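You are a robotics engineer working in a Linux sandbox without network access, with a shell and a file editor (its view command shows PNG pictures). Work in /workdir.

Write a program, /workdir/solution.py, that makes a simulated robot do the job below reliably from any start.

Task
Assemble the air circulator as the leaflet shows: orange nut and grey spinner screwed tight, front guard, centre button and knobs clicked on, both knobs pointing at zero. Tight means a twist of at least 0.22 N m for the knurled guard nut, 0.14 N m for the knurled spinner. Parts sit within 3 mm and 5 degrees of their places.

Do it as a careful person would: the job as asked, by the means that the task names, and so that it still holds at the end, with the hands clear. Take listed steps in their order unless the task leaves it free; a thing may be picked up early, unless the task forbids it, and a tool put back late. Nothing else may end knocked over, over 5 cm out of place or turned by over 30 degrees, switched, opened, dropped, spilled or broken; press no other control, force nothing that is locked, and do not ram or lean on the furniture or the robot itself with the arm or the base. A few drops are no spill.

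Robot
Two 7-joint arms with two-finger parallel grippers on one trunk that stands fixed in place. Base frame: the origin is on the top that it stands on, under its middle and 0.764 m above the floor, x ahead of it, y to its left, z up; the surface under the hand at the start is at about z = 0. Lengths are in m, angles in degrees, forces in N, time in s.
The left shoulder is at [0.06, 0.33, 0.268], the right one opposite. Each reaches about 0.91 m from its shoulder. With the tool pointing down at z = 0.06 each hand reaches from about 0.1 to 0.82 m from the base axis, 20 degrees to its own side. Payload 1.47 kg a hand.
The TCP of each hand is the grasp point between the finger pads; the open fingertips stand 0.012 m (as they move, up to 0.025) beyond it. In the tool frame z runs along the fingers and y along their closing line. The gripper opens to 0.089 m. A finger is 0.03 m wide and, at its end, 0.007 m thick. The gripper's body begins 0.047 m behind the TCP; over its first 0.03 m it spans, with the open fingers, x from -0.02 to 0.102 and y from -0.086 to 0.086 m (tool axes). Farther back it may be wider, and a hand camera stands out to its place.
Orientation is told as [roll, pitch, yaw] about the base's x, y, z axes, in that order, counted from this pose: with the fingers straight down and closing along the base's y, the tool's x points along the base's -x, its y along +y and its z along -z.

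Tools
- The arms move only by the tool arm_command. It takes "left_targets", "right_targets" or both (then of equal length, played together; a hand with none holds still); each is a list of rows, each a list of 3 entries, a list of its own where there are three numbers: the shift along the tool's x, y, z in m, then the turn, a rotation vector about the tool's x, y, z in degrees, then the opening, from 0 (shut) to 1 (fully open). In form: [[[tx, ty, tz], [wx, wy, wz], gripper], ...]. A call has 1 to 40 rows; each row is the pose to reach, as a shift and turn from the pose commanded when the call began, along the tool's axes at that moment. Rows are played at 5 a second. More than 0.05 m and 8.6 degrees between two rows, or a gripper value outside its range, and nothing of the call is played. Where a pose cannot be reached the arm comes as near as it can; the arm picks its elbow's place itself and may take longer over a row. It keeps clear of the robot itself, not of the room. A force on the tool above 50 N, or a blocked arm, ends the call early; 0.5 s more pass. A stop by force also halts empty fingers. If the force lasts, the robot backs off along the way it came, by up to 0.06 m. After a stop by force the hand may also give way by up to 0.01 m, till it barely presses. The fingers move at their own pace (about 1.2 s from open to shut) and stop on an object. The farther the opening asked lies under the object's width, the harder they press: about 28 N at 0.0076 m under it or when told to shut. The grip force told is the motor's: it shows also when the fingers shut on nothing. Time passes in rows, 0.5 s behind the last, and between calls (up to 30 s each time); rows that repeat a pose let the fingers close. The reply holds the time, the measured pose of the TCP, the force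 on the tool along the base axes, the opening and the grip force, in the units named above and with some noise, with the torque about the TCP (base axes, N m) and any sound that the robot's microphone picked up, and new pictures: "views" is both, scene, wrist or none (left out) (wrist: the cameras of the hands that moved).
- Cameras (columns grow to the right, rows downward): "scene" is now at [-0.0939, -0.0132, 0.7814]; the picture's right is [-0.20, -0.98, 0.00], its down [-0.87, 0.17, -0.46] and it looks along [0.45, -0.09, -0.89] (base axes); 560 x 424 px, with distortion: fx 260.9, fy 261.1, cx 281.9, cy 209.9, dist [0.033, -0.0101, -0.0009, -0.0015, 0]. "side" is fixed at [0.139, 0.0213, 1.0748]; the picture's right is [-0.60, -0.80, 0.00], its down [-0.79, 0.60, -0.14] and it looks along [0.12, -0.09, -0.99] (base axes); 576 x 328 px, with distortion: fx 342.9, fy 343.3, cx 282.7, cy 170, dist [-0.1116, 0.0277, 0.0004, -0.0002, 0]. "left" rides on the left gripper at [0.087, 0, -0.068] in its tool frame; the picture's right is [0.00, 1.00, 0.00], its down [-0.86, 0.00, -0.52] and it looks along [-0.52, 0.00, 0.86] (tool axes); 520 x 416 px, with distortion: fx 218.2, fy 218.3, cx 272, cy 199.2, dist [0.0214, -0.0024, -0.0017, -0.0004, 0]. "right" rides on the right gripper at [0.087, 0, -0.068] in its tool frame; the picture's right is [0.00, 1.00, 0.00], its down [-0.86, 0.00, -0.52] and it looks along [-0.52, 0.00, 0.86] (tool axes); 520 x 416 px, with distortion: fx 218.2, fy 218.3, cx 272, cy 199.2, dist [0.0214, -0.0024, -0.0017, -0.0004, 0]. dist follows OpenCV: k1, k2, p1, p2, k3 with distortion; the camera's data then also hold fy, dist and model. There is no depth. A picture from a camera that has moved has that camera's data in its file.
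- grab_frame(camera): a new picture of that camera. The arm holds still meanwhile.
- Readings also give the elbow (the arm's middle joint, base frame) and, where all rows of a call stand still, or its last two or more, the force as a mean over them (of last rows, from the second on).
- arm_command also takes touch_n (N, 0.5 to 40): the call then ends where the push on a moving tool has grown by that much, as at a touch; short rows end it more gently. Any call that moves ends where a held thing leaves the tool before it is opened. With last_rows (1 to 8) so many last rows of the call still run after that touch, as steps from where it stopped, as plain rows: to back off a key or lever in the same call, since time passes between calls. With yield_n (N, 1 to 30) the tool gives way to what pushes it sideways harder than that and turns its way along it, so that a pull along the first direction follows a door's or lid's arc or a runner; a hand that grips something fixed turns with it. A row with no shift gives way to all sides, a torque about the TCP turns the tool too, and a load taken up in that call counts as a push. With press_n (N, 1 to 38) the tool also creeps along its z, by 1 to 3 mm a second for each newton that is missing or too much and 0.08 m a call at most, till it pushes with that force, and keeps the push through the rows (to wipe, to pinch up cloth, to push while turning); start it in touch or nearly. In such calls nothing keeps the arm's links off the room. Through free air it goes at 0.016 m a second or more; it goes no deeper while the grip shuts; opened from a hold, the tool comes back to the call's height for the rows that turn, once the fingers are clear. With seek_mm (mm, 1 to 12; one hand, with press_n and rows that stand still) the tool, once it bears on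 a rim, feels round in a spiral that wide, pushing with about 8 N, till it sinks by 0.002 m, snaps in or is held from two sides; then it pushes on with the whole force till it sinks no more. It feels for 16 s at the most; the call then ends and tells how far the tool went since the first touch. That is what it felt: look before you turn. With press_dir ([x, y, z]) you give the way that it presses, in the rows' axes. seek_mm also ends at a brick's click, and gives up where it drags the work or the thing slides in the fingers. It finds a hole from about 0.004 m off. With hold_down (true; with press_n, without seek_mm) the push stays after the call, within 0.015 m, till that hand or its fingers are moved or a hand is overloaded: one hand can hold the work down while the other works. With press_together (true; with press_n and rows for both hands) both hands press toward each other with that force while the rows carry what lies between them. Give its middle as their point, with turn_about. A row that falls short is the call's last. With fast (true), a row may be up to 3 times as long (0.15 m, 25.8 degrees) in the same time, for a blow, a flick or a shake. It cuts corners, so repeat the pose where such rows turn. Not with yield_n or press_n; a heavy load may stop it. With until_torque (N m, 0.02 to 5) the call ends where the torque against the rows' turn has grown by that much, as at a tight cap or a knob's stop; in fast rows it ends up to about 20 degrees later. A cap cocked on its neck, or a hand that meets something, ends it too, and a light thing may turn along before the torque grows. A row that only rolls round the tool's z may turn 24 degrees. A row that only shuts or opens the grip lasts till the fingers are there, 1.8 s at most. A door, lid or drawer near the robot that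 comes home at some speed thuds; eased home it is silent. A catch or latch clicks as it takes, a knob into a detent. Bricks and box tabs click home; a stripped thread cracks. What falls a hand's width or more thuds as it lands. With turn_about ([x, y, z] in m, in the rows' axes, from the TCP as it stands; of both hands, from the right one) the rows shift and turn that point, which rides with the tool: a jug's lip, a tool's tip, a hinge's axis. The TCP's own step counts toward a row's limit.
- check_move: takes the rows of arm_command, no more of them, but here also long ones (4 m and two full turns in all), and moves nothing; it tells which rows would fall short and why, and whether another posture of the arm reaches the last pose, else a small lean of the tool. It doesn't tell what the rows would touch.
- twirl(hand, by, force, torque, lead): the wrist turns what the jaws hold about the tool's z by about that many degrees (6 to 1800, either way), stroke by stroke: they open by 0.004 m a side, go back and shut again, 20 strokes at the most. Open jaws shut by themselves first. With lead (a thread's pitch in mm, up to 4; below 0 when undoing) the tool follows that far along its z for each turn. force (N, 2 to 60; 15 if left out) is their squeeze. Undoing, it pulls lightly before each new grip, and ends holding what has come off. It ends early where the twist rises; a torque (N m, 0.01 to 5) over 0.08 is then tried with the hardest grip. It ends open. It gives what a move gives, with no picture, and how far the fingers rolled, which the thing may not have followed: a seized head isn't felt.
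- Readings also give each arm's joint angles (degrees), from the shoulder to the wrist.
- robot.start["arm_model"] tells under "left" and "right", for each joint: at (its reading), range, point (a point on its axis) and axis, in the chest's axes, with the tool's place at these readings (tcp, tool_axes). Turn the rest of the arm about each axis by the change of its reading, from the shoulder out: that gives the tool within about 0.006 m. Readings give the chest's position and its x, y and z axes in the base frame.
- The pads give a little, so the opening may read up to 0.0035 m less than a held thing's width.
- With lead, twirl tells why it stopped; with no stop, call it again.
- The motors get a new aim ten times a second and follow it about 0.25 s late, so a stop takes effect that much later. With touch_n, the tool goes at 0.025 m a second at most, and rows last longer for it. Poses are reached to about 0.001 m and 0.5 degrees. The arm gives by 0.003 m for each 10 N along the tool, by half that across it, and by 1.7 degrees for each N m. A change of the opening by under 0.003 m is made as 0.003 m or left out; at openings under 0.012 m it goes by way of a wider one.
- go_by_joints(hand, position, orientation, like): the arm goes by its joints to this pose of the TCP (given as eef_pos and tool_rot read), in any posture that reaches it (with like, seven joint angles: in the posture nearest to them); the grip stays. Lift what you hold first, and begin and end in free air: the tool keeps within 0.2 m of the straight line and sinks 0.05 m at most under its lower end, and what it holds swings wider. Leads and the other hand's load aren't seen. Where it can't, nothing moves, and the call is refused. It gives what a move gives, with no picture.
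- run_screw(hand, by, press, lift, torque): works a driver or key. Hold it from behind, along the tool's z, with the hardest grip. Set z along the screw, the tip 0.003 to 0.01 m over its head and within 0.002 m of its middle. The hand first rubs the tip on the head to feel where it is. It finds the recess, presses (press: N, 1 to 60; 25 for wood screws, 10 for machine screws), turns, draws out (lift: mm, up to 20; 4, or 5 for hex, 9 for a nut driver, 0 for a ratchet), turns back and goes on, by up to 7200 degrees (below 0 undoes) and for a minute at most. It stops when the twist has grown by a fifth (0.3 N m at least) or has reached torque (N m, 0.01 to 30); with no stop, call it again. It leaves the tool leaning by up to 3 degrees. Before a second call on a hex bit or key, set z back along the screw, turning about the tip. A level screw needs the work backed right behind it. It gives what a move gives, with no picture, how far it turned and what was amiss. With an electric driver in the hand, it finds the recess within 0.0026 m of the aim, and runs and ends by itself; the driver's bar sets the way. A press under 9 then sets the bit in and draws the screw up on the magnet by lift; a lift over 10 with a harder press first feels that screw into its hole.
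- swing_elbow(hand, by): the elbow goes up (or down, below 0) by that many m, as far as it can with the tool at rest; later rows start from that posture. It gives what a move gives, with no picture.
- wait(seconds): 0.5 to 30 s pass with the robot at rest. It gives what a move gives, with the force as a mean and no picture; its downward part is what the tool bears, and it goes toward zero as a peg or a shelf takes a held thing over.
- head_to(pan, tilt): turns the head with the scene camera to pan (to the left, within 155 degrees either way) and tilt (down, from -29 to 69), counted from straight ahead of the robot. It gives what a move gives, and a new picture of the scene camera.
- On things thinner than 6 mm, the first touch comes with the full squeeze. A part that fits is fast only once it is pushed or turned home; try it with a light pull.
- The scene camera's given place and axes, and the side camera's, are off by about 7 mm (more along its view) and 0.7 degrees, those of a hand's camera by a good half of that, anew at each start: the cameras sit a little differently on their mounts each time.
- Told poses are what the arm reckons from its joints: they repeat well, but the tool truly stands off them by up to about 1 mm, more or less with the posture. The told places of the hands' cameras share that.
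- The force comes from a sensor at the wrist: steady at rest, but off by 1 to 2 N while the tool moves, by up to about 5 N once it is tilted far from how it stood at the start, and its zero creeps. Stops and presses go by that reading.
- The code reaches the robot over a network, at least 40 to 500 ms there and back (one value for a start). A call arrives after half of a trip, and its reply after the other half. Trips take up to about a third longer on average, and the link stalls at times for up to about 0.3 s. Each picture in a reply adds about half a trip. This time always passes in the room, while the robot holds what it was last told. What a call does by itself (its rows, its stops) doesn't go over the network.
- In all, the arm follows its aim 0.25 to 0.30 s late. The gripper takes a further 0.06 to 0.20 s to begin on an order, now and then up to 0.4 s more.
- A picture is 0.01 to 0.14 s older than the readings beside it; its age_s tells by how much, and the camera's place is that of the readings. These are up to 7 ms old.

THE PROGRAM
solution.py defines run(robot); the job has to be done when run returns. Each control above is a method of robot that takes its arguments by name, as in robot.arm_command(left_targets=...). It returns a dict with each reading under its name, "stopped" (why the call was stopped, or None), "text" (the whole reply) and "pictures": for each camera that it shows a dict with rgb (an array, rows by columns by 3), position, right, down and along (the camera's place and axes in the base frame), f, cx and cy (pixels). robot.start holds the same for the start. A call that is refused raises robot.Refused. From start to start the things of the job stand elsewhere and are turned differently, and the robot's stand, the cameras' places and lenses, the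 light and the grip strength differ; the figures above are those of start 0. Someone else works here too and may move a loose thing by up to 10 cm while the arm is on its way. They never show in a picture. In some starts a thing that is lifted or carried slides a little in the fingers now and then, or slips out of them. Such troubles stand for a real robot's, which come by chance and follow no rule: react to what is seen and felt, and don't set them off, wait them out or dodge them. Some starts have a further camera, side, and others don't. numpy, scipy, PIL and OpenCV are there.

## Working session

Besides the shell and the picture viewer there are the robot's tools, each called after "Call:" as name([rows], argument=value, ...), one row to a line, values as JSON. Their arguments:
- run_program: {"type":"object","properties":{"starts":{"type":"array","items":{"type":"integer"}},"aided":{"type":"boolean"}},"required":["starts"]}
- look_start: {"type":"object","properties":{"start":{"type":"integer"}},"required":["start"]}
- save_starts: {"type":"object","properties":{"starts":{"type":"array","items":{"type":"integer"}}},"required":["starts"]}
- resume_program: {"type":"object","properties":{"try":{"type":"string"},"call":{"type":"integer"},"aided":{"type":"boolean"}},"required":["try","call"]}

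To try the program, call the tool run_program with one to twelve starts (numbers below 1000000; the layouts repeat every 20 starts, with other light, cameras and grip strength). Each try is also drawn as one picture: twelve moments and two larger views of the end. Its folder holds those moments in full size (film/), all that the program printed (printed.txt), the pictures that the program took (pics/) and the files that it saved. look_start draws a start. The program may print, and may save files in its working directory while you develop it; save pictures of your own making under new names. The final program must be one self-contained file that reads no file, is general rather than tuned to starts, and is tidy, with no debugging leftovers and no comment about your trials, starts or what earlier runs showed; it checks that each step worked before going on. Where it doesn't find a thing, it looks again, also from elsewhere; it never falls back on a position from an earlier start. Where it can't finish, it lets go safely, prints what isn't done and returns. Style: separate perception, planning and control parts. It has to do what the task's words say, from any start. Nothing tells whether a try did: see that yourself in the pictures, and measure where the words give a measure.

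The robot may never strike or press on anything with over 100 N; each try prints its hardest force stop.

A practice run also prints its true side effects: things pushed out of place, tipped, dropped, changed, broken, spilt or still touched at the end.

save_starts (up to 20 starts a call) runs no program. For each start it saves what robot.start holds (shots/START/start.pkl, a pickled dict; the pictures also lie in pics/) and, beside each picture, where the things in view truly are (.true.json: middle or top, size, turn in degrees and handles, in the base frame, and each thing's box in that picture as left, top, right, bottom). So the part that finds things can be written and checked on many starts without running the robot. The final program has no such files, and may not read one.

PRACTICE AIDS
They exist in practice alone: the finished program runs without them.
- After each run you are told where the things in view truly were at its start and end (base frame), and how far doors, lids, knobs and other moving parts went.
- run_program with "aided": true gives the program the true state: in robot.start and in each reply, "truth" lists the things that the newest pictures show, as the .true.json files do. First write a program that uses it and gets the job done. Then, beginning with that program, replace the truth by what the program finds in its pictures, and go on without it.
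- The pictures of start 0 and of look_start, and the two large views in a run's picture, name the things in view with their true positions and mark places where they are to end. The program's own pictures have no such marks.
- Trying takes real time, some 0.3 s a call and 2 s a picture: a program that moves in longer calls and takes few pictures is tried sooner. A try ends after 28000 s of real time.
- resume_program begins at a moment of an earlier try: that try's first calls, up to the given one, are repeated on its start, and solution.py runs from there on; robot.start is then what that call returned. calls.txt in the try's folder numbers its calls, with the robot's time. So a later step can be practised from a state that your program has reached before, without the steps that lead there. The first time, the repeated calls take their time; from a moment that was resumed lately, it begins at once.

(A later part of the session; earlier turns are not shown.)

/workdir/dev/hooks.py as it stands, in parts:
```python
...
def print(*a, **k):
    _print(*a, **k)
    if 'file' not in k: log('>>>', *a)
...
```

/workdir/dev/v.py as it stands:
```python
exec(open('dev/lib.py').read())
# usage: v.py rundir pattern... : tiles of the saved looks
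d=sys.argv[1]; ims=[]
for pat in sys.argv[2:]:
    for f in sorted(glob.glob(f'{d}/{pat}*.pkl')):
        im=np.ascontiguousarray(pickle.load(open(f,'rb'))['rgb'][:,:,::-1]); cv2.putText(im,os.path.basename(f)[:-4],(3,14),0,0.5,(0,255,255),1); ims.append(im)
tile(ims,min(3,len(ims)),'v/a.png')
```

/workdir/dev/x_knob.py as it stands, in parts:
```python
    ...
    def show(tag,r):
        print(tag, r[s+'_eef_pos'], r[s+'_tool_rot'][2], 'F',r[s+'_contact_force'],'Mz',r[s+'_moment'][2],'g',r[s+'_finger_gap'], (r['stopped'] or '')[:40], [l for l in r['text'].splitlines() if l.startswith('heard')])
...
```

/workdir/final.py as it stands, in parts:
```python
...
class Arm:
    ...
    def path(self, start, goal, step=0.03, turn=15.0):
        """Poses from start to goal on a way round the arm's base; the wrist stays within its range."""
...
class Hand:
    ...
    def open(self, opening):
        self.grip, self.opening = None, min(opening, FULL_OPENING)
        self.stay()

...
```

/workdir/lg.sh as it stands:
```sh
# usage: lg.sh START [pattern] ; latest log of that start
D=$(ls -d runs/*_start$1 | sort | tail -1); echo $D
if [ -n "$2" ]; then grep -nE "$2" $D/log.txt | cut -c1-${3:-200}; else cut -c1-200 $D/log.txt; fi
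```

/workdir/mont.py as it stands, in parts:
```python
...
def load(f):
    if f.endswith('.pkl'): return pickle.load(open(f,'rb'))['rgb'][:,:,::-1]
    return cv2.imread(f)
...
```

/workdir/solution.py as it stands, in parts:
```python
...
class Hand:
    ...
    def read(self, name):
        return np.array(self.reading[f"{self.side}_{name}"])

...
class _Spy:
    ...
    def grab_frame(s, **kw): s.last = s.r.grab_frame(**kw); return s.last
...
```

```bash
cd /workdir && sh lg.sh 88 '.' 200 | awk -F: '$1>=163 && $1<=235' | grep -v go_by; python - <<'E'
import sys; sys.path.insert(0,'dev')
import pickle,glob
for f in ['025','026','031','032','033','040','044','046','047','051','052','053','057','059','060']:
    p=glob.glob(f'runs/038_start88/{f}_*.pkl')[0]
    d=pickle.load(open(p,'rb'))
    t=d.get('truth') or d.get('reading',{}).get('truth')
    print(p.split('/')[-1], [(x.get('name'), x.get('turn'), x.get('yaw')) for x in t if 'knob' in x.get('name','') or 'stand' in x.get('name','')] if t else d.keys())
E
```

```text
163:        stand [ 0.3253 -0.0749  0.009 ] yaw 6.2 q0.73 err [-0.5 -1.9  0. ] 0.2 tilt 0
164:        PLAN knob right lean 13.0 pick 330 put 337 cost 2.0
165: 198.4 l knob:mount.park.travel arm_co3  [ 0.2145 -0.0527  0.3056] h-49.6 l0.3 F[0.3 0.  0. ] Mz-0.01 g0.0 q3 10
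180: 220.4 r knob:mount.travel arm_co4  [ 0.2233 -0.1179  0.1984] h-23.7 l13.2 F[0.4 0.3 0.5] Mz0.04 g0.0887 q3 1
181:       look 026_knob_inspect_stand.pkl 
182:        stand [ 0.3246 -0.0739  0.009 ] yaw 6.0 q0.79 err [-1.2 -0.8  0. ] -0.0 tilt 0
183: 222.1 r knob:mount.grasp arm_co1  [ 0.2233 -0.118   0.1986] h-23.7 l13.1 F[0.4 0.4 0.5] Mz0.04 g0.0499 q3 1
187:       look 027_knob_locate.pkl 
188:        locate [ 0.2531 -0.3696  0.009 ] yaw -0.6 q1.00 err [-1.9  0.4  0. ] -0.6 tilt 0
189: 227.5 r knob:mount.grasp arm_co3  [ 0.261  -0.374   0.0734] h-30.0 l13.2 F[0.3 0.4 0.6] Mz0.03 g0.0499 q3 -0
190:       look 028_knob_locate.pkl 
191:        locate [ 0.2532 -0.3696  0.009 ] yaw -1.4 q0.93 err [-1.8  0.4  0. ] -1.4 tilt 0
192: 229.9 r knob:grasp.close_on.feel arm_co8  [ 0.2539 -0.3701  0.039 ] h-29.9 l12.7 F[0.2 0.  0.5] Mz0.02 g0.0499 q3 -0
193: 231.6 r knob:mount.grasp.close_on arm_co1  [ 0.2539 -0.37    0.039 ] h-29.9 l12.7 F[0.1 0.  0.7] Mz0.03 g0.0264 q3 -0
194:       look 029_knob_grasp.pkl held est-true [-1.809   0.4077  0.0002] tilt 0 yaw -1.4
195: 232.7 r knob:mount.lift arm_co1  [ 0.2547 -0.3697  0.0512] h-30.0 l12.4 F[0.4 0.1 0.5] Mz0.03 g0.0264 q3 0
196: 234.0 r knob:mount.lift arm_co3  [ 0.2649 -0.3771  0.11  ] h-30.0 l12.6 F[0.  0.5 0.1] Mz0.04 g0.0267 q3 -0
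200: 238.7 r knob:mount.travel arm_co1  [ 0.2221 -0.1165  0.0894] h-22.2 l12.9 F[0.5 0.3 0.6] Mz0.03 g0.0267 q3 2
201:       look 030_knob_put_on.pkl held est-true [-1.6572 -0.191   0.4002] tilt 1 yaw -0.7
202: 239.8 r knob:mount.put_on.put_on arm_co1  [ 0.224  -0.1109  0.0835] h-22.8 l12.8 F[0.2 0.2 0.4] Mz0.03 g0.0267 q3 2
203: 241.6 r knob:put_on.put_on.feel arm_co11  [ 0.2248 -0.1113  0.0762] h-22.6 l12.5 F[0.6 0.4 0.8] Mz0.04 g0.0267 q3 2 stopped in row 6 (right hand): the force on the tool changed by as much as was 
204: 242.4 r knob:mount.put_on.put_on arm_co1  [ 0.2243 -0.1115  0.0858] h-22.3 l12.7 F[0.3 0.  0.3] Mz0.03 g0.0267 q3 2
205: 243.3 r knob:mount.put_on.put_on arm_co1  [ 0.2216 -0.1162  0.0809] h-22.7 l12.5 F[0.3 0.3 0.3] Mz0.03 g0.0267 q3 2
206: 244.8 r knob:put_on.put_on.feel arm_co10  [ 0.223  -0.1157  0.0759] h-22.7 l12.9 F[0.2 0.3 0.9] Mz0.03 g0.0267 q3 2 stopped in row 4 (right hand): the force on the tool changed by as much as was 
207: 247.0 r knob:put_on.put_on.press arm_co8 7.0 [ 0.2225 -0.1157  0.0699] h-22.7 l13.0 F[-0.2  0.5  6.2] Mz0.03 g0.0267 q3 2
208: 249.3 r knob:put_on.put_on.press arm_co8 7.0 [ 0.2225 -0.1158  0.0698] h-22.7 l13.0 F[-0.5  0.5  8.2] Mz0.03 g0.0267 q3 2
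209: 251.5 r knob:click.ease.press arm_co8 1.0 [ 0.2223 -0.1159  0.0701] h-22.6 l12.5 F[-0.3  0.5  3.5] Mz0.04 g0.0267 q3 2
210: 252.7 r knob:mount.click.let_go arm_co1  [ 0.2225 -0.1161  0.0691] h-22.6 l12.5 F[0.2 0.4 0.5] Mz0.03 g0.0425 q3 2
211: 254.0 r knob:mount.click.let_go arm_co3  [ 0.2222 -0.1157  0.1098] h-22.7 l12.3 F[0.3 0.3 0.4] Mz0.03 g0.0425 q3 3
212: 255.2 r knob:mount.click.aim arm_co3  [ 0.2229 -0.1159  0.1697] h-22.8 l12.3 F[0.2 0.6 0.3] Mz0.04 g0.0425 q3 3
213:       look 031_knob_locate.pkl 
214:        locate [ 0.2221 -0.1158  0.0387] yaw 8.2 q0.97 err [-1.9  0.2 -0.3] 0.2 tilt 0
215:       look 032_knob_inspect_stand.pkl 
216:        stand [ 0.325  -0.0737  0.009 ] yaw 6.2 q0.59 err [-0.7 -1.4  0. ] -0.8 tilt 0
217: 257.1 r knob:mount.click arm_co1  [ 0.2228 -0.1156  0.1695] h-22.7 l12.4 F[0.4 0.5 0.4] Mz0.04 g0.0 q3 3
219: 259.3 r knob:mount.click.travel arm_co2  [ 0.2226 -0.1154  0.091 ] h-22.9 l0.1 F[0.2 0.3 0.3] Mz0.02 g0.0 q3 2
220: 261.5 r knob:mount.click.feel arm_co8  [ 0.2216 -0.1164  0.0796] h-22.4 l-0.1 F[0.3 0.1 1. ] Mz0.02 g0.0 q3 3 stopped in row 8 (right hand): the force on the tool changed by as much as was asked;
221: 263.7 r knob:mount.click.press arm_co8 17.0 [ 0.2217 -0.1164  0.0792] h-22.4 l-0.3 F[ 0.2 -0.1 16.9] Mz0.02 g0.0 q3 3
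222: 265.9 r knob:mount.click.press arm_co8 24.0 [ 0.2215 -0.1165  0.0792] h-22.4 l-0.4 F[-0.3 -1.1 25.6] Mz0.02 g0.0 q3 3
223: 268.2 r knob:mount.click.press arm_co8 31.0 [ 0.2213 -0.1167  0.0779] h-22.4 l-0.5 F[ 2.2 -1.3 30.7] Mz0.03 g0.0 q3 3 heard: snap
224: 270.4 r knob:click.ease.press arm_co8 1.0 [ 0.218  -0.1222  0.0784] h-22.4 l-0.0 F[ 0.2 -0.1  0.9] Mz0.02 g0.0 q3 3
225: 271.4 r knob:mount.click arm_co2  [ 0.2177 -0.1226  0.1085] h-22.4 l0.2 F[0.3 0.1 0.2] Mz0.02 g0.0 q3 3
226: 272.9 r knob:mount arm_co4  [ 0.2174 -0.1229  0.2003] h-22.4 l0.2 F[0.3 0.  0.4] Mz0.02 g0.0 q3 3
227:       look 033_knob_inspect_stand.pkl 
228:        stand [ 0.3251 -0.0736  0.009 ] yaw 6.2 q0.76 err [-0.6 -1.2  0. ] -0.8 tilt 0
229:        RELOC guard nut (np.float64(1.0), 'right lean 0.0 pick 330 put 350 cost 0.5', array([ 0.3115, -0.2516,  0.009 ]))
230: 275.7 r guard:grasp arm_co1  [ 0.2176 -0.1227  0.1999] h-22.4 l0.2 F[ 0.  -0.2  0.6] Mz0.02 g0.0719 q3 3
233: 278.8 r guard:grasp.travel arm_co1  [ 0.3529 -0.205   0.1325] h-30.2 l-0.3 F[ 0.2 -0.1  0.3] Mz0.03 g0.0719 q3 1
234:       look 034_guard_locate.pkl 
235:        locate [ 0.353  -0.2049  0.009 ] yaw -0.5 q1.00 err [-2.   0.1 -0. ] -0.5 tilt 0
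025_knob_inspect_stand.pkl [('fan motor stand', None, -84.0), ('fan control knob', None, -77.0), ('fan control knob', None, -90.0)]
026_knob_inspect_stand.pkl [('fan motor stand', None, -84.0), ('fan control knob', None, -77.0), ('fan control knob', None, -90.0)]
031_knob_locate.pkl [('fan motor stand', None, -83.0), ('fan control knob', None, -77.0), ('fan control knob', None, -82.0)]
032_knob_inspect_stand.pkl [('fan motor stand', None, -83.0), ('fan control knob', None, -77.0), ('fan control knob', None, -82.0)]
033_knob_inspect_stand.pkl [('fan motor stand', None, -83.0), ('fan control knob', None, -77.0), ('fan control knob', None, -82.0)]
040_rear_inspect_stand.pkl [('fan motor stand', None, -83.0), ('fan control knob', None, -77.0), ('fan control knob', None, -82.0)]
044_rear_inspect_stand.pkl [('fan motor stand', None, -83.0), ('fan control knob', None, -77.0), ('fan control knob', None, -82.0)]
046_rear_inspect_stand.pkl [('fan motor stand', None, -84.0), ('fan control knob', None, -77.0), ('fan control knob', None, -82.0)]
047_guard_inspect_stand.pkl [('fan motor stand', None, -84.0), ('fan control knob', None, -77.0), ('fan control knob', None, -82.0)]
051_guard_inspect_stand.pkl [('fan motor stand', None, -84.0), ('fan control knob', None, -77.0), ('fan control knob', None, -82.0)]
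052_guard_inspect_stand.pkl [('fan motor stand', None, -85.0), ('fan control knob', None, -79.0), ('fan control knob', None, -83.0)]
053_rotor_inspect_stand.pkl [('fan motor stand', None, -85.0), ('fan control knob', None, -79.0), ('fan control knob', None, -83.0)]
057_rotor_inspect_stand.pkl [('fan motor stand', None, -85.0), ('fan control knob', None, -79.0), ('fan control knob', None, -83.0)]
059_rotor_inspect_stand.pkl [('fan motor stand', None, -85.0), ('fan control knob', None, -79.0), ('fan control knob', None, -84.0)]
060_spinner_inspect_stand.pkl [('fan motor stand', None, -85.0), ('fan control knob', None, -79.0), ('fan control knob', None, -84.0)]
```

```bash
cd /workdir && cat > dev/t_aim.py <<'E'
import sys,pickle,glob,os,re
for d in sorted(glob.glob(sys.argv[1])):
    fs=sorted(glob.glob(d+'/*.pkl'))
    seq=[];prev=None
    for p in fs:
        n=os.path.basename(p)
        if '_knob_' not in n and not (prev and '_knob_' in prev): prev=n; continue
        prev=n
        x=pickle.load(open(p,'rb'))
        t=x.get('truth')
        if not t: continue
        st=[a for a in t if 'stand' in a.get('name','')]
        ks=[a for a in t if 'knob' in a.get('name','')]
        if not st: continue
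        s=st[0]['yaw']
        on=[(round((a['yaw']-s+180)%360-180), round(a['middle'][2]*1000) if 'middle' in a else None) for a in ks if (a.get('middle') or a.get('top'))[2]>0.04]
        if on: seq.append(f"{n[:3]}{n[9:12]}{on}")
    print(os.path.basename(d),' '.join(seq).replace(', ',','))
E
python - <<'E'
import pickle
d=pickle.load(open('/workdir/runs/038_start88/025_knob_inspect_stand.pkl','rb'))
print(d.keys()); 
for x in d['truth']: print(x)
E
python dev/t_aim.py 'runs/03[3-8]_*'
```

```text
dict_keys(['position', 'right', 'down', 'along', 'f', 'cx', 'cy', 'fy', 'dist', 'model', 'age_s', 'rgb', 'hand', 'tcp', 'axes', 'gap', 'truth', 'mount', 'grip', 'wood', 'scene'])
{'name': 'fan motor stand', 'centre': [0.288, -0.077, 0.082], 'size': [0.128, 0.187, 0.146], 'yaw': -84.0, 'tilt': 0, 'foot_top_z': [0.009, 0.155]}
{'name': 'rear fan guard', 'centre': [0.41, 0.195, 0.032], 'size': [0.167, 0.167, 0.046], 'yaw': -90.0, 'tilt': 0, 'foot_top_z': [0.009, 0.055]}
{'name': 'fan rotor', 'centre': [0.254, 0.081, 0.022], 'size': [0.125, 0.126, 0.026], 'yaw': -90.0, 'tilt': 0, 'foot_top_z': [0.009, 0.035]}
{'name': 'knurled guard nut', 'centre': [0.355, -0.205, 0.015], 'size': [0.052, 0.052, 0.012], 'yaw': -90.0, 'tilt': 0, 'foot_top_z': [0.009, 0.021]}
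{'name': 'knurled spinner', 'centre': [0.26, -0.205, 0.019], 'size': [0.03, 0.03, 0.02], 'yaw': -90.0, 'tilt': 0, 'foot_top_z': [0.009, 0.029]}
{'name': 'front fan guard', 'centre': [0.41, -0.35, 0.038], 'size': [0.177, 0.177, 0.058], 'yaw': -90.0, 'tilt': 0, 'foot_top_z': [0.009, 0.067]}
{'name': 'centre button', 'centre': [0.255, -0.28, 0.017], 'size': [0.038, 0.038, 0.015], 'yaw': -90.0, 'tilt': 0, 'foot_top_z': [0.009, 0.024]}
{'name': 'fan control knob', 'centre': [0.217, -0.054, 0.046], 'size': [0.027, 0.027, 0.017], 'yaw': -77.0, 'tilt': 0, 'foot_top_z': [0.038, 0.055]}
{'name': 'fan control knob', 'centre': [0.255, -0.37, 0.018], 'size': [0.027, 0.027, 0.017], 'yaw': -90.0, 'tilt': 0, 'foot_top_z': [0.009, 0.026]}
{'name': 'air circulator kit board', 'centre': [0.345, -0.08, 0.005], 'size': [0.76, 0.34, 0.009], 'yaw': -90.0, 'tilt': 0, 'foot_top_z': [0.0, 0.009]}
{'name': 'yellow t-shirt', 'centre': [0.076, -0.727, 0.011], 'corners': [[0.179, -0.825, 0.002], [0.176, -0.634, 0.019], [-0.019, -0.64, 0.018], [-0.021, -0.817, 0.005]], 'top_z': 0.033, 'own_corners': [[0.186, -0.7, 0.013], [0.185, -0.775, 0.008], [0.106, -0.794, 0.009], [0.105, -0.664, 0.011]], 'lies_open': 0.29, 'neck': [0.188, -0.723, 0.009]}
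{'name': 'air circulator leaflet', 'centre': [0.635, 0.0, 0.133], 'size': [0.42, 0.193, 0.265], 'yaw': -90.0, 'tilt': 0, 'foot_top_z': [0.0, 0.265]}
{'name': 'tool box lid', 'centre': [0.45, -0.837, 0.166], 'handles': [[0.45, -0.733, 0.131]], 'moves': 'turns', 'axis': [1.0, 0.0, 0.0], 'pivot': [0.45, -0.946, 0.125], 'now': -0.0, 'shut_open': [0.0, 105.0]}
033_start41 Traceback (most recent call last):
  File "/workdir/dev/t_aim.py", line 16, in <module>
    on=[(round((a['yaw']-s+180)%360-180), round(a['middle'][2]*1000) if 'middle' in a else None) for a in ks if (a.get('middle') or a.get('top'))[2]>0.04]
                                                                                                                ~~~~~~~~~~~~~~~~~~~~~~~~~~~~~~~~~^^^
TypeError: 'NoneType' object is not subscriptable
```

```bash
cd /workdir && sed -i "s/round(a\['middle'\]\[2\]\*1000) if 'middle' in a else None) for a in ks if (a.get('middle') or a.get('top'))\[2\]>0.04/round(a['centre'][2]*1000)) for a in ks if a['centre'][2]>0.04/" dev/t_aim.py && python dev/t_aim.py 'runs/03[3-8]_*'
```

```text
033_start41 
034_start22 018lif[(0,86)] 024lif[(-61,89)] 025mou[(1,68)] 026ins[(0,46)] 027ins[(0,46)] 028loc[(0,46)] 029loc[(0,46)] 030gra[(0,46)] 031lif[(0,46),(1,87)] 032mou[(0,46),(0,67)] 033ins[(0,46),(0,46)] 034_lo[(0,46),(0,46)]
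034_start60 018lif[(0,87)] 024lif[(-61,89)] 025mou[(-1,68)] 026ins[(-1,46)] 027loc[(-1,46)] 028loc[(-1,46)] 029gra[(-1,46)] 030lif[(-1,88),(-1,46)] 031put[(-1,46)] 032ins[(-1,46)] 033loc[(-1,46)] 034loc[(-1,46)] 035gra[(-1,46)] 036lif[(-21,89),(-1,46)] 037mou[(0,67),(-1,46)] 038ins[(-1,46),(-2,46)] 039_lo[(-1,46),(-2,46)]
034_start63 019lif[(-78,87)] 020mou[(-1,67)] 021ins[(0,46)] 022ins[(0,46)] 023loc[(0,46)] 024loc[(0,46)] 025gra[(0,46)] 026lif[(0,46),(-77,89)] 027mou[(0,46),(-1,67)] 028ins[(-1,46),(0,46)] 029ins[(-1,46),(0,46)]
034_start64 018lif[(1,87)] 027lif[(-59,90)] 028mou[(0,68)] 029ins[(0,46)] 030ins[(0,46)] 031loc[(0,46)] 032loc[(0,46)] 033gra[(0,46)] 034lif[(0,46),(0,88)] 035mou[(0,46),(0,68)] 036ins[(0,46),(-1,46)] 037_lo[(0,46),(-1,46)]
034_start67 019lif[(0,88)] 020mou[(1,68)] 021ins[(0,46)] 022ins[(0,46)] 023loc[(0,46)] 024loc[(0,46)] 025gra[(0,46)] 026lif[(0,46),(0,88)] 027mou[(0,46),(-1,68)] 028ins[(0,46),(0,46)] 029_lo[(0,46),(0,46)]
034_start69 018lif[(0,87)] 024lif[(-60,90)] 025mou[(0,67)] 026ins[(-1,46)] 027ins[(-1,46)] 028loc[(-1,46)] 029loc[(-1,46)] 030gra[(-1,46)] 031lif[(-1,46),(0,88)] 032mou[(-1,46),(-1,67)] 033ins[(0,46),(-1,46)] 034_lo[(0,46),(-1,46)]
034_start71 019lif[(0,89)] 020mou[(-1,68)] 021ins[(-1,46)] 022ins[(-1,46)] 023loc[(-1,46)] 024loc[(-1,46)] 025gra[(-1,46)] 026lif[(-1,46),(-1,88)] 027mou[(-1,46),(0,70)] 028ins[(-1,46),(0,46)] 029_lo[(-1,46),(0,46)]
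034_start73 019lif[(2,89)] 020mou[(-1,68)] 021ins[(0,46)] 022ins[(0,46)] 023loc[(0,46)] 024loc[(0,46)] 025gra[(0,46)] 026lif[(0,46),(3,90)] 027mou[(0,46),(1,67)] 028ins[(0,46),(1,46)] 029_lo[(0,46),(1,46)]
034_start74 018lif[(1,87)] 024lif[(-57,90)] 025mou[(0,67)] 026ins[(2,46)] 027loc[(2,46)] 028loc[(2,46)] 029gra[(2,46)] 030lif[(2,46),(2,84)] 031put[(2,46)] 032ins[(2,46)] 033loc[(2,46)] 034loc[(2,46)] 035gra[(2,46)] 036lif[(2,46),(81,89)] 037mou[(2,46),(-1,68)] 038ins[(1,46),(-2,46)] 039_lo[(1,46),(-2,46)]
034_start75 018lif[(5,87)] 024lif[(124,90)] 025mou[(-1,67)] 026ins[(-2,46)] 027ins[(-2,46)] 028loc[(-2,46)] 029loc[(-2,46)] 030gra[(-2,46)] 031lif[(5,88),(-2,46)] 032mou[(0,75),(-2,46)] 033ins[(1,46),(-2,46)] 034er_[(1,46),(-2,46)]
034_start76 019lif[(0,88)] 020mou[(0,67)] 021ins[(0,46)] 022loc[(0,46)] 023loc[(0,46)] 024gra[(0,46)] 025lif[(0,46),(0,89)] 026put[(0,46)] 027loc[(0,46)] 028loc[(0,46)] 029gra[(0,46)] 030lif[(0,46),(19,90)] 031put[(0,46)] 032ins[(0,46)] 033loc[(0,46)] 034loc[(0,46)] 035gra[(0,46)] 036lif[(0,46),(-21,86)] 037mou[(0,46),(-1,67)] 038ins[(0,46),(0,46)] 039_lo[(0,46),(0,46)]
034_start78 018lif[(-75,84)] 024lif[(-125,90)] 025mou[(0,68)] 026ins[(2,46)] 027ins[(2,46)] 028loc[(2,46)] 029loc[(2,46)] 030gra[(2,46)] 031lif[(2,46),(-76,88)] 032mou[(2,46),(0,68)] 033ins[(3,46),(1,46)] 034ins[(3,46),(1,46)]
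035_start73 
036_start60 
037_start69 
038_start60 022put[(0,67)] 023loc[(1,47)] 024ins[(1,47)] 025ins[(1,46)] 026loc[(1,46)] 027loc[(1,46)] 028gra[(1,46)] 029ins[(1,46)] 030loc[(1,46)] 031loc[(1,46)] 032gra[(1,46)] 033put[(1,67),(1,46)] 034loc[(2,47),(1,46)] 035ins[(2,47),(1,46)] 036ins[(2,46),(1,46)] 037_lo[(2,46),(1,46)]
038_start63 019put[(0,67)] 020loc[(1,47)] 021ins[(1,47)] 022ins[(1,46)] 023ins[(1,46)] 024loc[(1,46)] 025loc[(1,46)] 026gra[(1,46)] 027put[(1,46),(0,68)] 028loc[(1,46),(1,47)] 029ins[(1,46),(1,47)] 030ins[(1,46),(0,46)] 031ins[(1,46),(0,46)]
038_start73 019put[(0,67)] 020loc[(0,47)] 021ins[(0,47)] 022ins[(-2,46)] 023ins[(-2,46)] 024loc[(-2,46)] 025loc[(-2,46)] 026gra[(-2,46)] 027put[(-2,46),(3,67)] 028loc[(-1,46),(3,47)] 029ins[(-1,46),(3,47)] 030aim[(-1,46),(3,47)] 031loc[(-1,46),(-1,47)] 032ins[(-1,46),(-1,47)] 033ins[(-1,46),(-1,46)] 034_lo[(-1,46),(-1,46)]
038_start75 022put[(-1,68)] 023loc[(-1,47)] 024ins[(-1,47)] 025ins[(-1,46)] 026ins[(-1,46)] 027loc[(-1,46)] 028loc[(-1,46)] 029gra[(-1,46)] 030put[(-1,68),(-1,46)] 031loc[(0,47),(0,46)] 032ins[(0,47),(0,46)] 033ins[(0,46),(0,46)] 034er_[(0,46),(0,46)]
038_start81 019put[(-1,67)] 020loc[(-2,47)] 021ins[(-2,47)] 022aim[(-3,47)] 023loc[(0,47)] 024ins[(0,47)] 025ins[(0,46)] 026ins[(0,46)] 027loc[(0,46)] 028loc[(0,46)] 029gra[(0,46)] 030put[(0,46),(1,68)] 031loc[(0,46),(1,47)] 032ins[(0,46),(1,47)] 033ins[(0,46),(1,46)] 034_lo[(0,46),(1,46)]
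038_start85 019put[(-2,68)] 020loc[(-1,47)] 021ins[(-1,47)] 022ins[(-1,46)] 023ins[(-1,46)] 024loc[(-1,46)] 025loc[(-1,46)] 026gra[(-1,46)] 027put[(-1,46),(0,67)] 028loc[(-1,46),(0,47)] 029ins[(-1,46),(0,47)] 030ins[(-1,46),(0,46)] 031_lo[(-1,46),(0,46)]
038_start86 019put[(9,68)] 020loc[(9,47)] 021ins[(9,47)] 022aim[(9,48)] 023loc[(0,47)] 024ins[(0,47)] 025ins[(2,46)] 026ins[(2,46)] 027loc[(2,46)] 028loc[(2,46)] 029gra[(2,46)] 030put[(2,46),(0,68)] 031loc[(2,46),(0,47)] 032ins[(2,46),(0,47)] 033ins[(2,46),(0,46)] 034_lo[(2,46),(0,46)]
038_start88 019put[(7,68)] 020loc[(7,47)] 021ins[(7,47)] 022aim[(9,47)] 023loc[(0,47)] 024ins[(0,47)] 025ins[(7,46)] 026ins[(7,46)] 027loc[(7,46)] 028loc[(7,46)] 029gra[(7,46)] 030put[(7,46),(1,68)] 031loc[(6,46),(1,47)] 032ins[(6,46),(1,47)] 033ins[(6,46),(1,46)] 034_lo[(6,46),(1,46)]
038_start90 019put[(-1,67)] 020loc[(-1,47)] 021ins[(-1,47)] 022ins[(-1,46)] 023ins[(-1,46)] 024loc[(-1,46)] 025loc[(-1,46)] 026gra[(-1,46)] 027put[(1,67),(-1,46)] 028loc[(1,47),(-1,46)] 029ins[(1,47),(-1,46)] 030ins[(1,46),(-1,46)] 031_lo[(1,46),(-1,46)]
038_start92 019put[(-1,67)] 020loc[(0,47)] 021ins[(0,47)] 022ins[(0,46)] 023loc[(0,46)] 024loc[(0,46)] 025gra[(0,46)] 026ins[(0,46)] 027loc[(0,46)] 028loc[(0,46)] 029gra[(0,46)] 030put[(0,67),(0,46)] 031loc[(0,47),(-1,46)] 032ins[(0,47),(-1,46)] 033ins[(0,46),(-1,46)] 034_lo[(0,46),(-1,46)]
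038_start97 019put[(-1,68)] 020loc[(0,47)] 021ins[(0,47)] 022ins[(1,46)] 023ins[(1,46)] 024loc[(1,46)] 025loc[(1,46)] 026gra[(1,46)] 027put[(1,46),(0,67)] 028loc[(1,46),(1,47)] 029ins[(1,46),(1,47)] 030ins[(1,46),(1,46)] 031_lo[(1,46),(1,46)]
038_start99 019put[(0,68)] 020loc[(0,47)] 021ins[(0,47)] 022ins[(0,46)] 023ins[(0,46)] 024loc[(0,46)] 025loc[(0,46)] 026gra[(0,46)] 027put[(0,46),(0,67)] 028loc[(0,46),(0,47)] 029ins[(0,46),(0,47)] 030ins[(0,46),(0,46)] 031_lo[(0,46),(0,46)]
```

```bash
cd /workdir && grep -n "" runs/038_start88/calls.txt | sed -n '118,142p' | cut -c1-220; cat src/15_gripper.py; grep -n "def push" -A22 src/44_planner.py; grep -n "KNOB" -B1 -A8 src/20_kit.py | head -60; cat dev/x_knob.py | head -60
```

```text
118:118 156.8 s arm_command
119:119 159.1 s arm_command
120:120 159.9 s arm_command
121:121 160.7 s arm_command
122:122 162.3 s arm_command
123:123 164.5 s arm_command
124:124 166.8 s arm_command
125:125 169.0 s arm_command
126:126 170.2 s arm_command
127:127 171.5 s arm_command
128:128 172.7 s arm_command
129:129 172.8 s grab_frame
130:130 173.0 s grab_frame
131:131 174.1 s go_by_joints
132:132 175.0 s arm_command
133:133 177.2 s arm_command
134:134 178.6 s arm_command
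135:135 178.7 s grab_frame
136:136 179.6 s arm_command
137:137 180.9 s arm_command
138:138 182.1 s arm_command
139:139 183.3 s arm_command
140:140 183.5 s grab_frame
141:141 183.7 s grab_frame
142:142 185.4 s arm_command


# The gripper, in the tool frame.

FULL_OPENING = 0.089


def fingertip(opening):
    """How far the fingertips stand beyond the TCP; they swing on an arc as they shut."""
    return 0.055 * np.sqrt(1.0 - ((opening / 2 - 0.009) / 0.055) ** 2) - 0.030


# Blocks that enclose it, each as two end faces (z, x from, x to, y from, y to): the palm, the body,
# the box on its back, the camera and the camera's rod.
BODY_BLOCKS = [((-0.047, -0.022, 0.022, -0.046, 0.046), (-0.075, -0.036, 0.036, -0.050, 0.050)),
               ((-0.075, -0.032, 0.032, -0.052, 0.052), (-0.200, -0.040, 0.040, -0.052, 0.052)),
               ((-0.082, -0.059, -0.030, -0.018, 0.018), (-0.122, -0.059, -0.030, -0.018, 0.018)),
               ((-0.060, 0.076, 0.102, -0.015, 0.015), (-0.105, 0.076, 0.114, -0.015, 0.015)),
               ((-0.090, 0.070, 0.090, -0.007, 0.007), (-0.130, 0.035, 0.055, -0.007, 0.007))]


def finger_blocks(opening):
    """The blocks of the palm and the fingers, which are those that the hand's camera sees."""
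    inner, tip = opening / 2, fingertip(opening)
    blocks = BODY_BLOCKS[:1]
    for side in (-1, 1):
        faces = [(z, -half, half, side * inner, side * (inner + thick)) for z, half, thick in
                 ((tip, 0.015, 0.007), (tip - 0.030, 0.016, 0.013), (tip - 0.050, 0.017, 0.040),
                  (-0.076, 0.017, 0.043))]
        blocks += zip(faces, faces[1:])
    return blocks


def block_points(block, spacing=1.0):
    """Points on the skin of a block."""
    def steps(start, end):
        return np.linspace(start, end, int(abs(np.subtract(end, start)).max() / spacing) + 2)

    points = []
    for layer, (z, x0, x1, y0, y1) in enumerate(steps(*block)):
        points += [(x, y, z) for x in steps(x0, x1) for y in steps(y0, y1)
                   if layer == 0 or x in (x0, x1) or y in (y0, y1)]
    return np.array(points)
166:    def push(self, arm, item, heading):
167-        """A pose, near this heading, in which the shut fingertips bear on the middle of an item's top."""
168-        top, solids = self.scene.target(item, item.part.rests + item.part.click_top), self.scene.solids(item)
169-        for lean in self.LEANS:
170-            lowest_edge = np.array([0.013 * np.sign(lean), 0.0, fingertip(0.0)])
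171-            poses = [Pose(top, heading + turn, lean) for turn in self.HEADINGS]
172-            poses = [pose.shifted(-pose.axes @ lowest_edge) for pose in poses]
173-            costs = self.costs(arm, poses, 0.0, solids, False) + np.abs(wrap(self.HEADINGS)) / 60.0
174-            if np.isfinite(costs.min()):
175-                return poses[costs.argmin()]
176-        return None
177-
178-    def transit_height(self, poses, points, solids):
179-        """The lowest height of the TCP at which it passes through these poses clear of everything."""
180-        for z in np.arange(min(poses[0].position[2], poses[-1].position[2]), 0.42, 0.015):
181-            if clearance([pose.at(z) for pose in poses], points, solids).min() > 0.024:
182-                return z
183-        return 0.42
184-
185-    def viewpoint(self, arm, point, roll):
186-        """A pose over this point, or as near to it as the arm gets upright."""
187-        azimuth = arm.azimuth(point)
188-        shifts = sorted(np.arange(-0.3, 0.31, 0.02), key=abs)
84-     Outline(rings((0.016, 0.1063), (0.0163, 0.090)), "red", 0.08)))
85:KNOB = Part(
86-    "knob", ((0.0135, 0.0, 0.017),),
87-    (Band("white", 0.016, (0.0, 0.011)), Band("wood", 0.012, (0.020, 0.026))),
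88-    (Outline(rings((0.0134, 0.0155), (0.0115, 0.017)), "pale", 0.15),),
89-    width=0.0265, opening=0.050, tips=0.0025, meets=0.036, rests=0.0297, seat=0.0285, click_top=0.017,
90-    grip_push=0.0)
91-REAR_GUARD = Part(
92-    "rear guard", ((0.060, 0.0, 0.003), (0.072, 0.003, 0.015, 0.055), (0.0835, 0.015, 0.046, 0.074)),
93-    (Band("white", 0.003, (0.020, 0.031)), Band("wood", 0.0, (0.0, 0.012), (0.1, 0.8)),
import numpy as np
def run(robot):
    s='left'; z=[0,0,0]; G=0.043/0.089
    def show(tag,r):
        print(tag, r[s+'_eef_pos'], r[s+'_tool_rot'][2], 'F',r[s+'_contact_force'],'Mz',r[s+'_moment'][2],'g',r[s+'_finger_gap'], (r['stopped'] or '')[:40], [l for l in r['text'].splitlines() if l.startswith('heard')])
    def truth():
        r=robot.grab_frame(camera=s)
        print('   ',[(t['name'][4:11],t['centre'],t['yaw'],t['tilt']) for t in r.get('truth') or [] if 'motor' in t['name'] or 'knob' in t['name'] and t['centre'][2]>0.03])
    def cmd(rows,**k): return robot.arm_command(**{s+'_targets':rows},**k)
    def still(g,n=8,**k): return cmd([[z,z,g]]*n,**k)
    r=cmd([[z,[0,0,9.0/2],0],[z,[0,0,9.0],0]]); show('turned',r); truth()
    clicked=False
    for k in range(6):
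        r=still(0,press_n=7.0,yield_n=1.0); show('press',r)
        r=still(0,press_n=1.0); r=still(G,1); truth()
        r=cmd([[[0,0,-0.025],z,G]]); r=still(0,1)
        r=cmd([[[0,0,0.002*i],z,0] for i in range(1,9)],touch_n=3.0); z0=r[s+'_eef_pos'][2]
        for f in (20.,38.,38.):
            r=still(0,press_n=f)
            if 'snap' in r['text']: clicked=True; break
        show('push',r); r=still(0,press_n=1.0)
        r=cmd([[[0,0,-0.01],z,0]]); r=still(G,1); truth()
        d=r[s+'_eef_pos'][2]-0.0662
        r=cmd([[[0,0,d],z,G]]); r=still(0,1)
        if clicked: break
        r=cmd([[z,[0,0,-1.2],0]]*2)
    for a in (2,2,2,2,-2,-2,-2,-2,-2,-2,-2,-2,-2,-2):
        r=cmd([[z,[0,0,a],0]]*2); show('turn %d'%a,r)
        if abs(r[s+'_moment'][2])>0.15: truth()
    truth()
    for k in range(8):
        r=cmd([[[0,0,-0.001],z,0]]*2); show('pull',r)
    truth()
    r=cmd([[[0,0,0.008],z,0]],touch_n=3.0); r=still(G,1); truth()
```

```bash
cd /workdir && python dev/v.py runs/038_start88 023 025 && python - <<'E'
import sys; sys.path.insert(0,'dev')
import pickle,cv2,numpy as np
ims=[]
for f in ['022_knob_aim','023_knob_locate','025_knob_inspect_stand']:
    d=pickle.load(open(f'runs/038_start88/{f}.pkl','rb'))
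    ims.append(cv2.resize(d['rgb'][130:330,170:370],None,fx=3,fy=3,interpolation=cv2.INTER_CUBIC))
cv2.imwrite('v/a.png',np.hstack(ims)[...,::-1])
E
```

```text
(no output)
```

View /workdir/v/a.png

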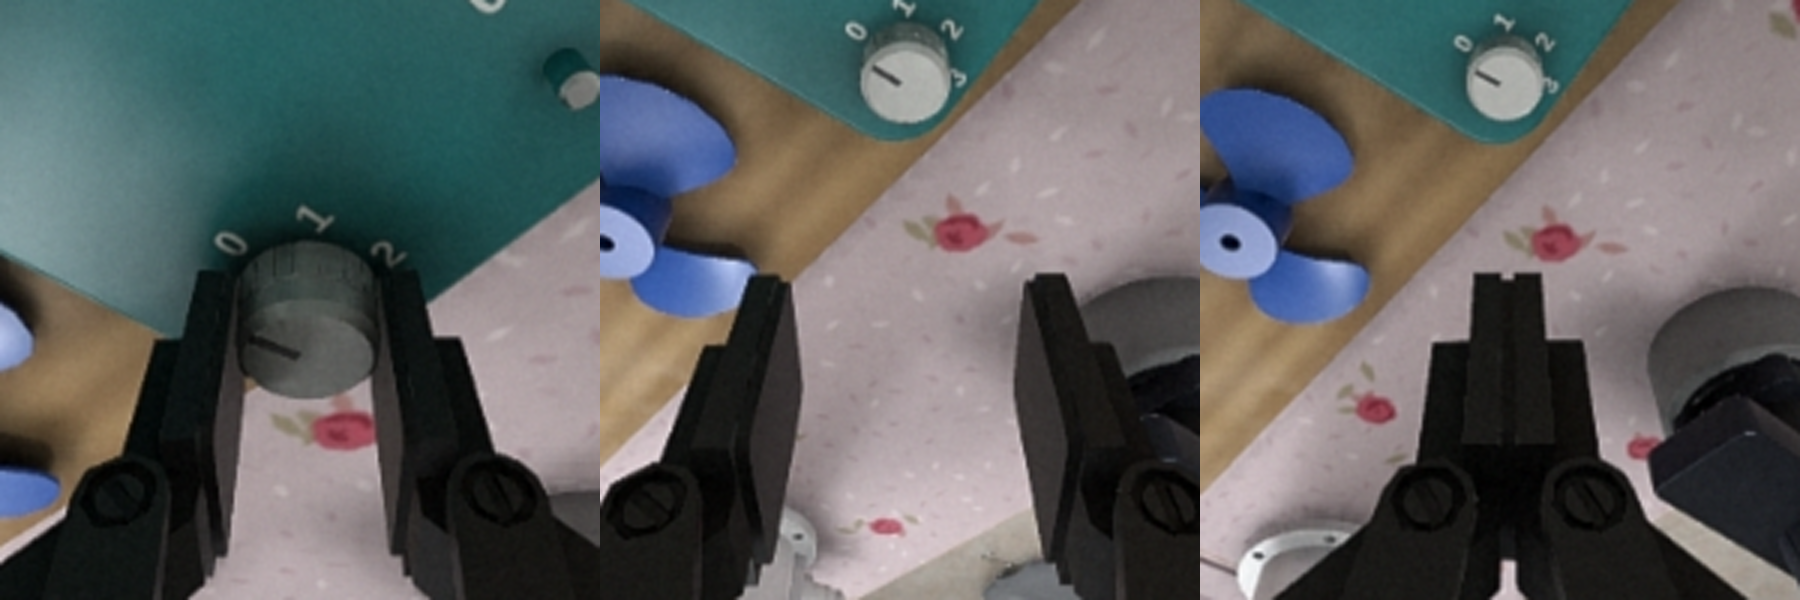

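```bash
cd /workdir && grep -E " (257\.1|259\.3|187\.6) s" runs/038_start88/calls.txt; cat > dev/x_push.py <<'E'
import numpy as np
from scipy.spatial.transform import Rotation
def run(robot):
    s='SIDE'; z=[0,0,0]; FORCE=FRC
    D=np.diag([-1.,1,-1])
    st={'r':robot.start}
    def cmd(rows,**k):
        st['r']=robot.arm_command(**{s+'_targets':rows},**k); return st['r']
    def axes(): return Rotation.from_euler('xyz',st['r'][s+'_tool_rot'],degrees=True).as_matrix()@D
    def pos(): return np.array(st['r'][s+'_eef_pos'])
    A0=axes(); P0=pos()
    def goto(p,g,n=1,**k):
        d=axes().T@(p-pos()); w=Rotation.from_matrix(axes().T@A0).as_rotvec(degrees=True)
        return cmd([[list(d*(i+1)/n),list(w),g] for i in range(n)],**k)
    def truth():
        r=robot.grab_frame(camera=s)
        ks=[t for t in r.get('truth') or [] if 'knob' in t['name'] and np.hypot(*(np.array(t['centre'][:2])-P0[:2]))<0.02]
        sd=[t for t in r.get('truth') or [] if 'motor' in t['name']]
        return (ks[0]['yaw'] if ks else None), (ks[0]['centre'][2] if ks else None), sd[0]['yaw'] if sd else None
    rng=np.random.default_rng(1)
    last=truth(); print(P0,last)
    res={}
    for k in range(40):
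        g=[0.0,0.009/0.089][(k//2)%2]; y=[dict(yield_n=1.0),{}][k%2]
        off=np.append(rng.normal(0,0.0015,2),0)
        goto(P0+off,g); goto(P0+off,g)
        goto(P0+off-[0,0,0.015],g,7,touch_n=3.0); p1=pos()
        r=cmd([[z,z,g]]*8,press_n=FORCE,press_dir=list(-axes()[2]),**y); p2=pos(); F=r[s+'_contact_force']; snap='snap' in r['text']
        r=cmd([[z,z,g]]*8,press_n=1.0,press_dir=list(-axes()[2]),**y); p3=pos(); F3=r[s+'_contact_force']
        goto(pos()+[0,0,0.012],g)
        t=truth()
        d=None if t[0] is None or last[0] is None else t[0]-last[0]
        print(k,'g%.2f'%g,'Y' if y else '-',np.round(off[:2]*1e3,1),'push',np.round((p2-p1)*1e3,1),F,'ease',np.round((p3-p2)*1e3,1),F3,'turn',d,t,'SNAP' if snap else '')
        res.setdefault((round(g,2),bool(y)),[]).append(d); last=t
        if snap: break
    print(res)
E
sed 's/SIDE/right/; s/FRC/20.0/' dev/x_push.py > solution.py
```

```text
144 187.6 s arm_command
198 257.1 s arm_command
200 259.3 s arm_command
```

Call:
resume_program(try="038_start88", call=200, aided=true)

```text
start 88: the program ran to its end; ended at 326 s after 50 calls; force stops 0; side effects: none; picture: runs/039_start88/film.png
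truly, at the start (base frame, m): fan motor stand middle [0.289, -0.077, 0.082], turned -84.0 degrees; rear fan guard middle [0.41, 0.195, 0.032], turned -90.0 degrees; fan rotor middle [0.254, 0.082, 0.022], turned -90.0 degrees; knurled guard nut middle [0.355, -0.205, 0.015], turned -90.0 degrees; knurled spinner middle [0.26, -0.205, 0.019], turned -90.0 degrees; front fan guard middle [0.41, -0.35, 0.038], turned -90.0 degrees; centre button middle [0.255, -0.28, 0.017], turned -90.0 degrees; fan control knob middle [0.255, 0.21, 0.018], turned -90.0 degrees; fan control knob middle [0.255, -0.37, 0.018], turned -90.0 degrees; air circulator leaflet middle [0.635, 0.0, 0.133], turned -90.0 degrees; right tool box catch middle [0.338, -0.727, 0.132], turned to 0.0 degrees (shut 0.0, open 100.0); air circulator kit board middle [0.345, -0.08, 0.005], turned -90.0 degrees; spray bottle trigger middle [0.667, -0.616, 0.225], turned to -0.0 degrees (shut 0.0, open 20.0); left tool box catch middle [0.562, -0.727, 0.132], turned to 0.0 degrees (shut 0.0, open 100.0); rubber mallet middle [0.36, -0.55, 0.029], turned 6.0 degrees; tape measure middle [0.62, -0.275, 0.033], turned -60.0 degrees
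truly, at the end (base frame, m): fan motor stand middle [0.289, -0.077, 0.082], turned -84.0 degrees; rear fan guard middle [0.41, 0.195, 0.032], turned -90.0 degrees; fan rotor middle [0.255, 0.082, 0.022], turned -90.0 degrees; knurled guard nut middle [0.355, -0.205, 0.015], turned -90.0 degrees; knurled spinner middle [0.26, -0.205, 0.019], turned -90.0 degrees; front fan guard middle [0.41, -0.35, 0.038], turned -90.0 degrees; centre button middle [0.255, -0.28, 0.017], turned -90.0 degrees; fan control knob middle [0.217, -0.054, 0.046], turned -77.0 degrees; fan control knob middle [0.224, -0.115, 0.046], turned -86.0 degrees; air circulator kit board middle [0.345, -0.08, 0.005], turned -90.0 degrees; air circulator leaflet middle [0.635, 0.0, 0.133], turned -90.0 degrees; tape measure middle [0.62, -0.275, 0.033], turned -60.0 degrees; clear screwdriver middle [0.283, 0.704, 0.006], turned -87.0 degrees
truly, parts that move: right tool box catch turns from 0 (shut) to 100 (open) degrees: 0 at the start, 0 to 0 on the way, 0 at the end; spray bottle trigger turns from 0 (shut) to 20 (open) degrees: -0 at the start, -0 to -0 on the way, -0 at the end; left tool box catch turns from 0 (shut) to 100 (open) degrees: 0 at the start, 0 to 0 on the way, 0 at the end; tool box lid turns from 0 (shut) to 105 (open) degrees: -0 at the start, -0 to -0 on the way, -0 at the end
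[ 0.2227 -0.1156  0.0912] (-82.0, 0.047, -83.0)
0 g0.00 Y [0.5 1.2] push [ 0.   0.4 -0.5] [-0.9, -1.2, 21.5] ease [-2.8 -4.1  0.4] [0.2, 0.0, 1.1] turn -1.0 (-83.0, 0.047, -83.0) 
1 g0.00 - [ 0.5 -2. ] push [ 0.4  0.5 -0.4] [-3.3, -5.7, 18.7] ease [-0.5 -0.6  0.4] [0.2, -0.1, 0.6] turn -1.0 (-84.0, 0.047, -83.0) 
2 g0.10 Y [1.4 0.7] push [ 0.7  0.5 -1.1] [2.2, -1.7, 18.9] ease [-2.3 -4.3  1.1] [0.4, 0.0, 0.3] turn 1.0 (-83.0, 0.047, -84.0) 
3 g0.10 - [-0.8  0.9] push [ 0.7  0.5 -0.4] [-3.0, -5.8, 18.6] ease [-0.8 -0.7  0.4] [0.2, 0.0, 0.4] turn -1.0 (-84.0, 0.047, -84.0) 
4 g0.00 Y [0.5 0.4] push [ 0.  -0.1 -0.4] [-0.5, -0.8, 18.9] ease [-3.5 -3.7  0.2] [0.0, 0.0, 0.9] turn -3.0 (-87.0, 0.047, -84.0) 
5 g0.00 - [0.  0.8] push [ 0.4  0.5 -0.9] [-3.5, -5.9, 18.9] ease [-1.  -1.   0.9] [0.3, 0.2, 0.9] turn -1.0 (-88.0, 0.047, -84.0) 
6 g0.10 Y [-1.1 -0.2] push [ 1.   1.1 -1.3] [-1.8, -1.6, 21.8] ease [-2.5 -3.8  0.1] [0.2, 0.1, 0.8] turn 2.0 (-86.0, 0.046, -84.0) SNAP
{(0.0, True): [-1.0, -3.0], (0.0, False): [-1.0, -1.0], (0.1, True): [1.0, 2.0], (0.1, False): [-1.0]}
```

```bash
cd /workdir && python - <<'E'
s=open('dev/x_push.py').read()
a=s.index("    for k in range(40):")
s=s[:a]+'''    for k in range(48):
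        g=[0.0,0.015/0.089][(k//2)%2]; y=[dict(yield_n=1.0),{}][k%2]
        off=np.append(rng.normal(0,0.0013,2),0)
        goto(P0+off,g); goto(P0+off,g)
        goto(P0+off-[0,0,0.015],g,7,touch_n=3.0); p1=pos(); t1=truth()
        r=cmd([[z,z,g]]*8,press_n=FORCE,press_dir=list(-axes()[2]),**y); p2=pos(); F=r[s+'_contact_force']; snap='snap' in r['text']; t2=truth()
        r=cmd([[z,z,g]]*8,press_n=1.0,press_dir=list(-axes()[2]),**y); p3=pos(); F3=r[s+'_contact_force']
        goto(pos()+[0,0,0.012],g)
        t=truth()
        d=[int(b[0]-a[0]) if None not in (a[0],b[0]) else None for a,b in ((last,t1),(t1,t2),(t2,t))]
        res.setdefault((round(g,2),bool(y)),[]).append(d); last=t
        if snap: print('SNAP',k); break
    for k,v in res.items(): print(k,str(v).replace(' ',''))
'''
open('dev/x_push.py','w').write(s)
E
sed 's/SIDE/right/; s/FRC/14.0/' dev/x_push.py > solution.py
```

```text
(no output)
```

Call:
resume_program(try="038_start88", call=200, aided=true)

```text
start 88: the program ran to its end; ended at 733 s after 433 calls; force stops 0; side effects: none; picture: runs/040_start88/film.png
truly, at the start (base frame, m): fan motor stand middle [0.289, -0.077, 0.082], turned -84.0 degrees; rear fan guard middle [0.41, 0.195, 0.032], turned -90.0 degrees; fan rotor middle [0.254, 0.082, 0.022], turned -90.0 degrees; knurled guard nut middle [0.355, -0.205, 0.015], turned -90.0 degrees; knurled spinner middle [0.26, -0.205, 0.019], turned -90.0 degrees; front fan guard middle [0.41, -0.35, 0.038], turned -90.0 degrees; centre button middle [0.255, -0.28, 0.017], turned -90.0 degrees; fan control knob middle [0.255, 0.21, 0.018], turned -90.0 degrees; fan control knob middle [0.255, -0.37, 0.018], turned -90.0 degrees; air circulator leaflet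 middle [0.635, 0.0, 0.133], turned -90.0 degrees; right tool box catch middle [0.338, -0.727, 0.132], turned to 0.0 degrees (shut 0.0, open 100.0); air circulator kit board middle [0.345, -0.08, 0.005], turned -90.0 degrees; spray bottle trigger middle [0.667, -0.616, 0.225], turned to -0.0 degrees (shut 0.0, open 20.0); left tool box catch middle [0.562, -0.727, 0.132], turned to 0.0 degrees (shut 0.0, open 100.0); rubber mallet middle [0.36, -0.55, 0.029], turned 6.0 degrees; tape measure middle [0.62, -0.275, 0.033], turned -60.0 degrees
truly, at the end (base frame, m): fan motor stand middle [0.29, -0.076, 0.082], turned -84.0 degrees; rear fan guard middle [0.411, 0.196, 0.032], turned -90.0 degrees; fan rotor middle [0.255, 0.082, 0.022], turned -90.0 degrees; knurled guard nut middle [0.356, -0.204, 0.015], turned -90.0 degrees; knurled spinner middle [0.261, -0.204, 0.019], turned -90.0 degrees; front fan guard middle [0.411, -0.349, 0.038], turned -90.0 degrees; centre button middle [0.256, -0.279, 0.017], turned -90.0 degrees; fan control knob middle [0.218, -0.052, 0.046], turned -77.0 degrees; fan control knob middle [0.225, -0.114, 0.047], turned -121.0 degrees; air circulator kit board middle [0.346, -0.079, 0.005], turned -90.0 degrees; air circulator leaflet middle [0.635, 0.0, 0.133], turned -90.0 degrees; tape measure middle [0.62, -0.275, 0.033], turned -60.0 degrees; clear screwdriver middle [0.283, 0.704, 0.006], turned -87.0 degrees
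truly, parts that move: right tool box catch turns from 0 (shut) to 100 (open) degrees: 0 at the start, 0 to 0 on the way, 0 at the end; spray bottle trigger turns from 0 (shut) to 20 (open) degrees: -0 at the start, -0 to -0 on the way, -0 at the end; left tool box catch turns from 0 (shut) to 100 (open) degrees: 0 at the start, 0 to 0 on the way, 0 at the end
[ 0.2227 -0.1156  0.0912] (-82.0, 0.047, -83.0)
(0.0, True) [[0,0,-2],[0,0,-1],[1,0,-2],[0,0,-1],[0,0,-1],[0,-1,-8],[0,0,0],[0,0,-1],[0,0,-1],[0,0,0],[-1,0,2],[0,0,-4]]
(0.0, False) [[1,-1,0],[0,0,0],[0,0,-1],[0,0,1],[0,0,-1],[1,0,-1],[0,0,-1],[0,0,1],[0,0,0],[0,0,0],[-1,0,-1],[1,3,-1]]
(0.17, True) [[0,0,0],[0,0,-3],[0,0,1],[0,0,0],[0,0,2],[-1,0,-11],[0,0,-1],[1,-1,1],[0,0,1],[0,-2,2],[0,0,7],[0,-1,0]]
(0.17, False) [[0,0,-4],[0,0,-1],[0,1,-1],[0,0,0],[0,0,-2],[0,1,-2],[-2,-1,1],[0,1,-1],[0,0,-1],[0,0,0],[0,0,-1],[0,1,-3]]
```

```bash
cd /workdir && python - <<'E'
s=open('dev/x_push.py').read()
a=s.index("    for k in range(48):")
s=s[:a]+'''    def show(tag,r):
        print(tag, r[s+'_eef_pos'], r[s+'_tool_rot'][2], 'F',r[s+'_contact_force'],'Mz',r[s+'_moment'][2],'g',r[s+'_finger_gap'], (r['stopped'] or '')[:40], [l for l in r['text'].splitlines() if l.startswith('heard')], truth())
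    g=0.0
    r=cmd([[z,z,g]]*8,press_n=1.0,press_dir=list(-axes()[2]),yield_n=1.0); show('ease',r)
    goto(pos()+[0,0,0.012],g); G=0.045/0.089
    r=cmd([[z,z,G]]); show('up',r)
    goto(np.array([0.2150,-0.0545,0.067]),G,2); r=cmd([[z,z,0]]); show('grip',r)
    for a in (2,2,2,2,2,2,-2,-2,-2,-2,-2,-2,-2,-2,-2,-2,-2,-2):
        r=cmd([[z,[0,0,a],0]]*2); show('turn %d'%a,r)
'''
open('solution.py','w').write(s.replace('SIDE','left').replace('FRC','14.0'))
E
sed -n '144,148p' runs/038_start88/calls.txt
```

```text
144 187.6 s arm_command
145 189.6 s arm_command
146 191.8 s arm_command
147 194.0 s arm_command
148 195.1 s arm_command
```

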